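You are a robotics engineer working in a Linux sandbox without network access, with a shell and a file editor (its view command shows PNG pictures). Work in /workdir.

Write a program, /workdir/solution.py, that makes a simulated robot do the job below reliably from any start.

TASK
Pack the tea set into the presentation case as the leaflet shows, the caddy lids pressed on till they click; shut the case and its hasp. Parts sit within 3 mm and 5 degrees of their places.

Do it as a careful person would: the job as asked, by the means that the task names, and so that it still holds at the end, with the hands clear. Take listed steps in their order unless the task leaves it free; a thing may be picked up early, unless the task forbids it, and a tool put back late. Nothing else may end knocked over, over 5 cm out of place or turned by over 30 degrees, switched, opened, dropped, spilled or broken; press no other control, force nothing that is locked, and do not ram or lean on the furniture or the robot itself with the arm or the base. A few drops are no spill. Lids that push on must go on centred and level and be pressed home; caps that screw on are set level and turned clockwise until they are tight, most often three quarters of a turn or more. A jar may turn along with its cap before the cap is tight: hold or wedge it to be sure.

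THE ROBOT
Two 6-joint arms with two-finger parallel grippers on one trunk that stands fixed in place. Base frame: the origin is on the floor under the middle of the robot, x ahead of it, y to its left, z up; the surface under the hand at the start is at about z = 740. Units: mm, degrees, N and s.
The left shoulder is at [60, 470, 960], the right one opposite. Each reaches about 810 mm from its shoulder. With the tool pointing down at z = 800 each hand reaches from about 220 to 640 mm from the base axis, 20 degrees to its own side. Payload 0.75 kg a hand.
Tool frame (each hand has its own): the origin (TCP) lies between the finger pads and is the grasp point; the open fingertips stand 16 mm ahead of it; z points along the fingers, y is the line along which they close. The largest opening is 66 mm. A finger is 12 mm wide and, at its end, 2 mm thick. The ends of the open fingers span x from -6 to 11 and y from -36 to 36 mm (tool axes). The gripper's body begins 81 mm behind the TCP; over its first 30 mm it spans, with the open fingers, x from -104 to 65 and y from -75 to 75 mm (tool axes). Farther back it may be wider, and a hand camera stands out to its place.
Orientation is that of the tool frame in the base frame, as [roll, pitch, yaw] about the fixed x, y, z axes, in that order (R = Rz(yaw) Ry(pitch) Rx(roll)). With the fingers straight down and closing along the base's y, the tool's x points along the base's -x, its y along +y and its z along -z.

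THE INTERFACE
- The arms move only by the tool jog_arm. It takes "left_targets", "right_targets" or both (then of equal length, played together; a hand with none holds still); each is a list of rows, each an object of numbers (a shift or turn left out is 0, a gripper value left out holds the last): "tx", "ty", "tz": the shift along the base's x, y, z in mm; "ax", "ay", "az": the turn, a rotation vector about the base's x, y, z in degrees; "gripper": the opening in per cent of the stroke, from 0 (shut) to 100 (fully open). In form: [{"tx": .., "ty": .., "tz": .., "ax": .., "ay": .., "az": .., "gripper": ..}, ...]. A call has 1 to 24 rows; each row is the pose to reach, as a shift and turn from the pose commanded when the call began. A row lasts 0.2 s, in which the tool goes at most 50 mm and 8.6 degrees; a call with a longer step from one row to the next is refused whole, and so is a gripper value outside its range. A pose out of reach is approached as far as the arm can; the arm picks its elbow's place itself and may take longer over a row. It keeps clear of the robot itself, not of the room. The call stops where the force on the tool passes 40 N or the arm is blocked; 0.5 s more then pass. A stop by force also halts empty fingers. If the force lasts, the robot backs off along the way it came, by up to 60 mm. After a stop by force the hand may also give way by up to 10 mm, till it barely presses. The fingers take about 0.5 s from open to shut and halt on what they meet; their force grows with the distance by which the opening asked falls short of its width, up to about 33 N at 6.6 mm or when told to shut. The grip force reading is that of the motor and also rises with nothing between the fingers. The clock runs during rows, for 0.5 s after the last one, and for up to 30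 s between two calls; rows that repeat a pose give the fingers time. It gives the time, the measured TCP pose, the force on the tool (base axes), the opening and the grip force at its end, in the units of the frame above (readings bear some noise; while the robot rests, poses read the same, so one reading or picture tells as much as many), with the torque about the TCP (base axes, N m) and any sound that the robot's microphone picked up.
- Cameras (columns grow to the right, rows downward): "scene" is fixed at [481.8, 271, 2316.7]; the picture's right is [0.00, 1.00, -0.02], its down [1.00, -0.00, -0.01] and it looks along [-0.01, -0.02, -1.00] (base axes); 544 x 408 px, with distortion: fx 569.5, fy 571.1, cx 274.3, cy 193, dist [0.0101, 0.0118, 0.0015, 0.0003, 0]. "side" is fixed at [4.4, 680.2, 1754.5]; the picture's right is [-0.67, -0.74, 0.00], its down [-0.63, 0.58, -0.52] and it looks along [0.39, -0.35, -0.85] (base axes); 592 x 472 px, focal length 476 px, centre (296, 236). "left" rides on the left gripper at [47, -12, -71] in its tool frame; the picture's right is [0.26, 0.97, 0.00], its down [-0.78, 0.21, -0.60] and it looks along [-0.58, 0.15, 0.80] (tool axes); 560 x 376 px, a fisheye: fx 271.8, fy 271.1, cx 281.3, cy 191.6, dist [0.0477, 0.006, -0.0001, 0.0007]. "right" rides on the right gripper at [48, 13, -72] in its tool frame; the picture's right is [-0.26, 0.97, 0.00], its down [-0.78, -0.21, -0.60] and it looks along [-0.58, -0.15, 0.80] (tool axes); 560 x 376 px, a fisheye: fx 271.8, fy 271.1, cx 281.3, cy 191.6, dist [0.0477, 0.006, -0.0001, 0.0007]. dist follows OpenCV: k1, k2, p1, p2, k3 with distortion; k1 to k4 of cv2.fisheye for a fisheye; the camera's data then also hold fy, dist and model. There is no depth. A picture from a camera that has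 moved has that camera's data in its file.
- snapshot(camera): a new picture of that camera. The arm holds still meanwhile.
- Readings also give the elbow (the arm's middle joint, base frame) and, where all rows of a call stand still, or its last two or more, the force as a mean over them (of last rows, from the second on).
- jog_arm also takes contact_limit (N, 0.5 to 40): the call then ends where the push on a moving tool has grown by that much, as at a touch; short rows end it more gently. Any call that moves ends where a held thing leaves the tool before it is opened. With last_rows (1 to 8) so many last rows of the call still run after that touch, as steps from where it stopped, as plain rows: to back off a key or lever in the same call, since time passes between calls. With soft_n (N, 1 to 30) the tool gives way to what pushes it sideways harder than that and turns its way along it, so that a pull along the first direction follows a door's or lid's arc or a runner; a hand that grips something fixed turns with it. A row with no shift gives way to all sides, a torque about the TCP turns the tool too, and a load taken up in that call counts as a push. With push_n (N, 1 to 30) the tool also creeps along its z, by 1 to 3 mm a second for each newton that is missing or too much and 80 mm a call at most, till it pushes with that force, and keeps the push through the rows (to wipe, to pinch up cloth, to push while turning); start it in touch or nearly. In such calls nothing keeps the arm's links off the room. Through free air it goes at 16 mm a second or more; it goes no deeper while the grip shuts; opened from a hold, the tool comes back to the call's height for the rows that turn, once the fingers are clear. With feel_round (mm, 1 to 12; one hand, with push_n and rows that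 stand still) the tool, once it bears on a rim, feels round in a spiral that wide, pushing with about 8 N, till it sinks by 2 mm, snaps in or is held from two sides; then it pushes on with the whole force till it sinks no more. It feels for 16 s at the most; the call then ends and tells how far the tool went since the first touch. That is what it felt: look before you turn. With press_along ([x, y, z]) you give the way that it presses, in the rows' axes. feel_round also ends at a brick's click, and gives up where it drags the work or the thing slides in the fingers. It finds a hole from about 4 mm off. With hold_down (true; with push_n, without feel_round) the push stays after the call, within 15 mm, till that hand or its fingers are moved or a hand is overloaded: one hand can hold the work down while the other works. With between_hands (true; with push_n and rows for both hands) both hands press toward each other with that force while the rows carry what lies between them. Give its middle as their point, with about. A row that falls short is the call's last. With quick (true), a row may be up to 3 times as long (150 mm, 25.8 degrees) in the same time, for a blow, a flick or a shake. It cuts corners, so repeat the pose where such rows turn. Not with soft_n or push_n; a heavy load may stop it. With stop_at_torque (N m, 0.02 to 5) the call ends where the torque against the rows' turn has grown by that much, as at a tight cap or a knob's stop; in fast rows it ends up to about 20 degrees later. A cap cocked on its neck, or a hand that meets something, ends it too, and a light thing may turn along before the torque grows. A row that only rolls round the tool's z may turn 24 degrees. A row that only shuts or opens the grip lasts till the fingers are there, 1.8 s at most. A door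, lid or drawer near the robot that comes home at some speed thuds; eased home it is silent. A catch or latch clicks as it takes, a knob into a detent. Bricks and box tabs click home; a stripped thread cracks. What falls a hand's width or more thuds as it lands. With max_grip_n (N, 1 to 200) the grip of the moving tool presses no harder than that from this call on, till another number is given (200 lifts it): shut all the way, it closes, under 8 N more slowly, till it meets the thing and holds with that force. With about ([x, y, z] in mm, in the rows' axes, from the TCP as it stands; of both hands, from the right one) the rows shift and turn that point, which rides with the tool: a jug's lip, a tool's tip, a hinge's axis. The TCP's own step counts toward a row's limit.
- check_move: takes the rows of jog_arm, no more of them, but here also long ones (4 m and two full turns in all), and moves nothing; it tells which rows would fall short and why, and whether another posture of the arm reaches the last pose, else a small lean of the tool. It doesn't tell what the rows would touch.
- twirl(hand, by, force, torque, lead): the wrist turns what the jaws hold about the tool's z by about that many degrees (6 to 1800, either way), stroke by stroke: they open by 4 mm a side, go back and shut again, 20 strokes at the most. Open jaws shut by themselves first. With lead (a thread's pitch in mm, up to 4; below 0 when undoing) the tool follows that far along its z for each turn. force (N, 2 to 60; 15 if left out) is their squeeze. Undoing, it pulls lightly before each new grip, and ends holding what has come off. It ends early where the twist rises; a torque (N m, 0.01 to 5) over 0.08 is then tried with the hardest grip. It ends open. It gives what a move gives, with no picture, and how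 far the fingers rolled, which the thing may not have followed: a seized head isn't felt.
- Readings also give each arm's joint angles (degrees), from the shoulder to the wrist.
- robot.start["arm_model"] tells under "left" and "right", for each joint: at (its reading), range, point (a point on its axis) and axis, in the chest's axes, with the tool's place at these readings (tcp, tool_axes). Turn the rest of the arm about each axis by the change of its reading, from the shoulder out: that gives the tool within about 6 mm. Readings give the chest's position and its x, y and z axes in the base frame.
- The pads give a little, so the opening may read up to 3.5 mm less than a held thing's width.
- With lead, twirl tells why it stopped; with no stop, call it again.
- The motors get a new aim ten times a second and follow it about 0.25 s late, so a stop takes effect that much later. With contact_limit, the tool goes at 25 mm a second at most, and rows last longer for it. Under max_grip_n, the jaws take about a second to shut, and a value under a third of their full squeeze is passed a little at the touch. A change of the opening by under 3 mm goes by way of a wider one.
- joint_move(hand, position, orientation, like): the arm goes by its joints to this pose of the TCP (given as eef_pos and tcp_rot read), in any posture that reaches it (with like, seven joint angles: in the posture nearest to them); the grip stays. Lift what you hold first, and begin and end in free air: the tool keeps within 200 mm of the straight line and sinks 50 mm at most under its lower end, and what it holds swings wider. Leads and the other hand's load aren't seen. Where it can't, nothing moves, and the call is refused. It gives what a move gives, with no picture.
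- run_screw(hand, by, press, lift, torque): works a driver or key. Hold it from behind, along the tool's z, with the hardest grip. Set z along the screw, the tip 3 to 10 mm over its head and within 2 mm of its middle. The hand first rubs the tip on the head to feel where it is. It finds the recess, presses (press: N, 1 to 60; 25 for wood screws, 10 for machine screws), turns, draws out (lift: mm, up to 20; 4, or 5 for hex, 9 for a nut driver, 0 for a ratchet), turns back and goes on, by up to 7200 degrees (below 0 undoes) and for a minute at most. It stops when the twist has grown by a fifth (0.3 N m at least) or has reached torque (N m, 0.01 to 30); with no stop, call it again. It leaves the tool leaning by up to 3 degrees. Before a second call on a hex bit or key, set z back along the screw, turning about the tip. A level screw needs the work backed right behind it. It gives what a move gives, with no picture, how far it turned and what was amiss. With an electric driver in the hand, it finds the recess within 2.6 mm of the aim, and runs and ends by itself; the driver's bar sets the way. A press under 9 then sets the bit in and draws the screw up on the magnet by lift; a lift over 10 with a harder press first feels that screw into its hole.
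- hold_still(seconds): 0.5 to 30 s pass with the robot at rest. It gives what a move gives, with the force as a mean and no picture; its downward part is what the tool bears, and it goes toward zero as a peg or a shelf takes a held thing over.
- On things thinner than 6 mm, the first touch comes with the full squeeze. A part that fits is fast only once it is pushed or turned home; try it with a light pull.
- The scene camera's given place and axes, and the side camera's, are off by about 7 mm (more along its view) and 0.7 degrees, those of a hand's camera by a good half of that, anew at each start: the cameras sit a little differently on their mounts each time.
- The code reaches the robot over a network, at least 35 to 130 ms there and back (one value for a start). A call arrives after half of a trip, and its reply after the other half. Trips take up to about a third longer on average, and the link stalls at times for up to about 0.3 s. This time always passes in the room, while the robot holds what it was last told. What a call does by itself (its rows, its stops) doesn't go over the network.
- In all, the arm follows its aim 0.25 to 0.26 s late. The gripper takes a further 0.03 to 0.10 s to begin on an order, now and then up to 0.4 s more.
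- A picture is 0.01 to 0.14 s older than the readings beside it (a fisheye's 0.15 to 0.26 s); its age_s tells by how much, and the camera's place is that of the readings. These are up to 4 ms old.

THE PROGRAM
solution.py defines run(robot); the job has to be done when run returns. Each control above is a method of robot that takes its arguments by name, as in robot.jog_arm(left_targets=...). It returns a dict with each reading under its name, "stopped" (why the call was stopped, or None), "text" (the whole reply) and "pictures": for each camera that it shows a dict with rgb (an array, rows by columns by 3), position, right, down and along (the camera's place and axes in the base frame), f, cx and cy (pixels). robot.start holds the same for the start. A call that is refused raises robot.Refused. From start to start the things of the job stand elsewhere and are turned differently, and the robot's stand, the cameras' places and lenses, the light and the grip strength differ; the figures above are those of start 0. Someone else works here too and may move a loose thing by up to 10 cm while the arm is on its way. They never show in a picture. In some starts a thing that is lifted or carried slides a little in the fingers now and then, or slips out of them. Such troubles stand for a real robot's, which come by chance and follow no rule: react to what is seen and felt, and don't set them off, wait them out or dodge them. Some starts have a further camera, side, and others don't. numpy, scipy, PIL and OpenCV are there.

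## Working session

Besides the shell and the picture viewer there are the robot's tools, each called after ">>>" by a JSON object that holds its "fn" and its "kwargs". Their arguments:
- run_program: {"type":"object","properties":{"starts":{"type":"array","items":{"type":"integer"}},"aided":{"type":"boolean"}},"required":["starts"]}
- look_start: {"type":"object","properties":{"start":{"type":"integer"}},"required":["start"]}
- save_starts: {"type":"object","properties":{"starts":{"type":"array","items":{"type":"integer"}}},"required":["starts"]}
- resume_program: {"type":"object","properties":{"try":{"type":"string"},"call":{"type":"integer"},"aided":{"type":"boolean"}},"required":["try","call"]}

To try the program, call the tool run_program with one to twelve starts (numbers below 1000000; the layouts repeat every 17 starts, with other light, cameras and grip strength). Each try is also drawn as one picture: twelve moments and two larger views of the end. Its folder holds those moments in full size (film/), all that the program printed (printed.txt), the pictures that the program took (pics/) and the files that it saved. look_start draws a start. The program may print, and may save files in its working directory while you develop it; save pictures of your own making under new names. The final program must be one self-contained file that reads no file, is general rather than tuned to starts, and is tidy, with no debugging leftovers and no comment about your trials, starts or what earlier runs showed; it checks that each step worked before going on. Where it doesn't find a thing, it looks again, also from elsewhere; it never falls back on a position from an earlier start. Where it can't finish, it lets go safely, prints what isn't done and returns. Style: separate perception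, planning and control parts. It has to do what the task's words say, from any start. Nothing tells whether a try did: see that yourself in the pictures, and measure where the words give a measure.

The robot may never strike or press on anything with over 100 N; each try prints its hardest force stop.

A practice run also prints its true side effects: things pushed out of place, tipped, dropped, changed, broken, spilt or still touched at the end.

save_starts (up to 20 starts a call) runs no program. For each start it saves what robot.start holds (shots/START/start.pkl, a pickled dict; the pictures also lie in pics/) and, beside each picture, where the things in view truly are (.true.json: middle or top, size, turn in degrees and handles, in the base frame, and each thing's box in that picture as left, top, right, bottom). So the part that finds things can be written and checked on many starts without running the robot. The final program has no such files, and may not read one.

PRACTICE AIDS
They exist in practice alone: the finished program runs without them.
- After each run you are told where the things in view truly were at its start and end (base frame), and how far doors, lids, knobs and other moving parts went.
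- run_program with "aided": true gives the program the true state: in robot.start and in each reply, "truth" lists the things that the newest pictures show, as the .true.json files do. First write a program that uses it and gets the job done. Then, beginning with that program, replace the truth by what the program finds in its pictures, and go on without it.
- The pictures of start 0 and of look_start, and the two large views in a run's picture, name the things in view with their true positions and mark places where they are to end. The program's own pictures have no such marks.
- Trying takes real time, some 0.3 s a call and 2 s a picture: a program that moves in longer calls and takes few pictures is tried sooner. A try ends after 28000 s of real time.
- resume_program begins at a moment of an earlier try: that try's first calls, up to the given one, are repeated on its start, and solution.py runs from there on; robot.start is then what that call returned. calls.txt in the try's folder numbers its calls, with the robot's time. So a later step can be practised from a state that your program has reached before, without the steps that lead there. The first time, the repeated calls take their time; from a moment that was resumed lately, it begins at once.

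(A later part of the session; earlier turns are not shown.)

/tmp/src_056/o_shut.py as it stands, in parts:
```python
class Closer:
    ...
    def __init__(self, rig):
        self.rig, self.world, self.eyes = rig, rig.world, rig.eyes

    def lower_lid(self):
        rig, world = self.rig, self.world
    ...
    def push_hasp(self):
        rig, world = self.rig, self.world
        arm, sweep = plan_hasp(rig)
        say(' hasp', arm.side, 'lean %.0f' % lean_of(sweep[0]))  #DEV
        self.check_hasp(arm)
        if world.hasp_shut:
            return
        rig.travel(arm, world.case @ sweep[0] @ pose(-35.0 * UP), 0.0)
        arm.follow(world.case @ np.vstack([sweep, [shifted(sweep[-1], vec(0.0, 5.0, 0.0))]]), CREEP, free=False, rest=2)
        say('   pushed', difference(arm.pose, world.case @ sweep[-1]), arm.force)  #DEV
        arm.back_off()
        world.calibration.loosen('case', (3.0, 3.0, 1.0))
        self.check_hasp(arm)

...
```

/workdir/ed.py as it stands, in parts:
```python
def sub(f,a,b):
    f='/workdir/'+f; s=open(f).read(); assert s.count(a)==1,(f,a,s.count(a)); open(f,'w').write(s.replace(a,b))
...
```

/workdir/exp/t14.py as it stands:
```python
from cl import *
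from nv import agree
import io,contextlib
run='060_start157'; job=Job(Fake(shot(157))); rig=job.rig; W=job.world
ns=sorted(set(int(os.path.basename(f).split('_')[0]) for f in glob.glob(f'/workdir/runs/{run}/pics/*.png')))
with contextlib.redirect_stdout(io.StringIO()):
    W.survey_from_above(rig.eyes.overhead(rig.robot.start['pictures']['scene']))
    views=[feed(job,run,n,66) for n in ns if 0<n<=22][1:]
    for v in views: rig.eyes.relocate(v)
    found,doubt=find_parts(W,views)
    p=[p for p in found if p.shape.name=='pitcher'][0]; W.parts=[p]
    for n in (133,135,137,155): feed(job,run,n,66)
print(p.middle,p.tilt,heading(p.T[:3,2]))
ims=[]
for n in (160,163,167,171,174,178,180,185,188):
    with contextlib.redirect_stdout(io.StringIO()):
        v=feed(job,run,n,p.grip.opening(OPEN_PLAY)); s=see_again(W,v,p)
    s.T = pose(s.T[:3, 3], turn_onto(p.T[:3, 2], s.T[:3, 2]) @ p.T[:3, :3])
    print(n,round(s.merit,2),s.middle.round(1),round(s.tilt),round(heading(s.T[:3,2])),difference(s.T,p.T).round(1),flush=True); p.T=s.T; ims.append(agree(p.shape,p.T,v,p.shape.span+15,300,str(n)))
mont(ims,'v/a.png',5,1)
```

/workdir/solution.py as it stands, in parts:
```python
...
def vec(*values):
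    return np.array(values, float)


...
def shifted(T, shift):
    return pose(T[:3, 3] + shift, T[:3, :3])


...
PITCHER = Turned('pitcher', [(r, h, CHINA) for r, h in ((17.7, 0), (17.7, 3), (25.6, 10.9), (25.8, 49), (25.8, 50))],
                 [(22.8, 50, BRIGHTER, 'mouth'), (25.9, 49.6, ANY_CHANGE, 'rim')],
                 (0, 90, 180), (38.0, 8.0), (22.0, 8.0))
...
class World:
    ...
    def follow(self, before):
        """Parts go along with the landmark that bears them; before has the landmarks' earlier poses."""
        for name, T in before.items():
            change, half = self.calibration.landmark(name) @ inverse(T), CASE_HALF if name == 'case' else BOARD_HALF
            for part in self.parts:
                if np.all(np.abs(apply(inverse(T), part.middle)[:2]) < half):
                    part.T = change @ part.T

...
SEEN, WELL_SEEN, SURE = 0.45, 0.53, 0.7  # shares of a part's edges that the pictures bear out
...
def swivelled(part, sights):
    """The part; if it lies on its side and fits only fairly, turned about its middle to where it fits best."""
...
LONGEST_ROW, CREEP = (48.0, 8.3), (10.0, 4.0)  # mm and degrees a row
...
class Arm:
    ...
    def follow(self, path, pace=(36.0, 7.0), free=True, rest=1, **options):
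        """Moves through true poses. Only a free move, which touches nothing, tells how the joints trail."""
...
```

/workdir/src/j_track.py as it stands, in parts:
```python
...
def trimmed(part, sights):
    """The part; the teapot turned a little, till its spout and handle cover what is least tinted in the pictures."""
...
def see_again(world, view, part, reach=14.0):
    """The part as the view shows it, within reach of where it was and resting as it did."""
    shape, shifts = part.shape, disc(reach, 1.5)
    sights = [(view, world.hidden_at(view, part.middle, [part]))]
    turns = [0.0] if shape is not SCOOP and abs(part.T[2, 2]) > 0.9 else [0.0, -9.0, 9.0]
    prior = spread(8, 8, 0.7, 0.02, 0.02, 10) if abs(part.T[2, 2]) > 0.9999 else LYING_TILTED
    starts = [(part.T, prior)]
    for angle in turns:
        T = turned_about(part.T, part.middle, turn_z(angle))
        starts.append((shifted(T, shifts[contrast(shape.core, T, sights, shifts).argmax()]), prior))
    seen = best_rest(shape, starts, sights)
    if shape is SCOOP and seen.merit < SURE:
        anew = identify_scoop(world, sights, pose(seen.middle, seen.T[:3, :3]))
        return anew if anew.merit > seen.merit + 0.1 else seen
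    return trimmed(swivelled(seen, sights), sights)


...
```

```bash
cd /workdir && cat > /tmp/e.py <<'E'
from ed import *
sub('src/j_track.py',"""    return trimmed(swivelled(seen, sights), sights)
""","""    turned = swivelled(seen, sights)
    if shape is PITCHER and seen.merit > WELL_SEEN and turned.T[:3, 2] @ seen.T[:3, 2] < 0.0:
        return seen  # in a single view along its axis, its mouth may pass for its foot
    return trimmed(turned, sights)
""")
sub('src/o_shut.py',"""        self.rig, self.world, self.eyes = rig, rig.world, rig.eyes
""","""        self.rig, self.world, self.eyes = rig, rig.world, rig.eyes
        self.overreach = 5.0  # how far beyond the shut hasp the fingertips are sent; farther with each push
""")
sub('src/o_shut.py',"""        arm.follow(world.case @ np.vstack([sweep, [shifted(sweep[-1], vec(0.0, 5.0, 0.0))]]), CREEP, free=False, rest=2)
""","""        beyond = shifted(sweep[-1], vec(0.0, self.overreach, 0.0))
        arm.follow(world.case @ np.vstack([sweep, [beyond]]), CREEP, free=False, rest=2)
        self.overreach += 3.0
""")
E
PYTHONPATH=/workdir python3 /tmp/e.py && ./final | tail -4; diff /tmp/solution_059.py solution.py; python3 -m py_compile solution.py && timeout 40 ./py exp/t14.py; diff -q /tmp/solution_059.py solution.py; grep -c DEV solution.py
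```

```text
unused local weights __init__
unused local weights explain
unused local weights explain
longest 120 over 120: 0 over 130: 0
2066c2066,2069
<     return trimmed(swivelled(seen, sights), sights)
---
>     turned = swivelled(seen, sights)
>     if shape is PITCHER and seen.merit > WELL_SEEN and turned.T[:3, 2] @ seen.T[:3, 2] < 0.0:
>         return seen  # in a single view along its axis, its mouth may pass for its foot
>     return trimmed(turned, sights)
3520a3524
>         self.overreach = 5.0  # how far beyond the shut hasp the fingertips are sent; farther with each push
3575c3579,3581
<         arm.follow(world.case @ np.vstack([sweep, [shifted(sweep[-1], vec(0.0, 5.0, 0.0))]]), CREEP, free=False, rest=2)
---
>         beyond = shifted(sweep[-1], vec(0.0, self.overreach, 0.0))
>         arm.follow(world.case @ np.vstack([sweep, [beyond]]), CREEP, free=False, rest=2)
>         self.overreach += 3.0
[468.8 528.9 765.5] 90.7990375222263 80.52270549966607
160 0.6 [466.4 529.7 765.5] 88 81 [-2.3  0.7 -1.1  2.3 -0.4  0.2]
163 0.72 [468.3 526.8 765.8] 88 80 [ 1.7 -2.9  0.1  0.6 -0.1 -0.5]
167 0.62 [466.3 530.1 765.6] 88 81 [-1.7  3.3 -0.1 -0.3  0.   0.7]
171 0.69 [468.3 526.8 765.8] 88 80 [ 1.7 -3.2 -0.1  0.5 -0.1 -0.6]
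174 0.59 [466.3 530.3 765.9] 89 80 [-1.9  3.4  0.5 -0.8  0.1  0.2]
178 0.73 [468.3 526.7 766.1] 88 80 [ 1.8 -3.5 -0.2  0.9 -0.1 -0.4]
180 0.69 [468.4 526.8 766.5] 90 80 [ 0.   0.1  1.3 -2.1  0.4  0. ]
185 0.6 [466.3 530.1 765.7] 89 81 [-1.7  3.2 -1.2  1.2 -0.2  0.8]
188 0.72 [468.4 526.7 766.2] 88 80 [ 1.9 -3.4  0.1  0.8 -0.1 -0.5]
Files /tmp/solution_059.py and solution.py differ
0
```

>>> {"fn": "run_program", "kwargs": {"starts": [174]}}

```text
start 174: the program ran to its end; ended at 1215 s after 739 calls; force stops 0; side effects: none; picture: runs/062_start174/film.png
truly, at the start (base frame, mm): presentation case middle [544.0, 14.0, 762.0], turned -87.0 degrees; teapot middle [355.0, 380.0, 773.0], turned 176.0 degrees; infuser middle [329.0, 175.0, 756.0], turned -148.0 degrees; teapot lid middle [659.0, 247.0, 760.0], turned 9.0 degrees; pitcher middle [468.0, 525.0, 765.0], turned -10.0 degrees; tea sieve middle [359.0, 91.0, 749.0], turned -154.0 degrees; red caddy middle [450.0, 220.0, 777.0], turned -176.0 degrees; green caddy middle [448.0, 361.0, 777.0], turned -180.0 degrees; bamboo saucer middle [342.0, -76.0, 747.0], turned 111.0 degrees; flowered cup middle [311.0, -163.0, 759.0], turned -117.0 degrees; bamboo saucer middle [479.0, -322.0, 755.0], turned -110.0 degrees; flowered cup middle [698.0, -421.0, 759.0], turned 57.0 degrees; bamboo saucer middle [452.0, -207.0, 755.0], turned 177.0 degrees; flowered cup middle [607.0, -259.0, 765.0], turned 98.0 degrees; bamboo saucer middle [544.0, -474.0, 747.0], turned -44.0 degrees; flowered cup middle [348.0, -295.0, 765.0], turned -81.0 degrees
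truly, at the end (base frame, mm): presentation case middle [490.0, 17.0, 762.0], turned -92.0 degrees; teapot middle [549.0, 108.0, 774.0], turned -92.0 degrees; infuser middle [548.0, 106.0, 785.0], turned 63.0 degrees; teapot lid middle [548.0, 106.0, 808.0], turned 44.0 degrees; pitcher middle [545.0, 3.0, 777.0], turned -149.0 degrees; tea sieve middle [545.0, 3.0, 801.0], turned 84.0 degrees; red caddy middle [543.0, -57.0, 781.0], turned 164.0 degrees; green caddy middle [541.0, -110.0, 781.0], turned -133.0 degrees; bamboo saucer middle [472.0, 129.0, 779.0], turned 103.0 degrees; flowered cup middle [471.0, 131.0, 793.0], turned 127.0 degrees; bamboo saucer middle [467.0, -18.0, 779.0], turned -81.0 degrees; flowered cup middle [465.0, -91.0, 793.0], turned 35.0 degrees; bamboo saucer middle [470.0, 55.0, 779.0], turned -57.0 degrees; flowered cup middle [471.0, 57.0, 793.0], turned 104.0 degrees; bamboo saucer middle [465.0, -92.0, 779.0], turned 22.0 degrees; flowered cup middle [468.0, -16.0, 793.0], turned -108.0 degrees
packing the sieve: the sieve has slipped out of the fingers
packing the teapot lid: the teapot lid is not where it was
shutting the lid: the hasp is not between the fingers
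The tea set is packed; the case and its hasp are shut.
```

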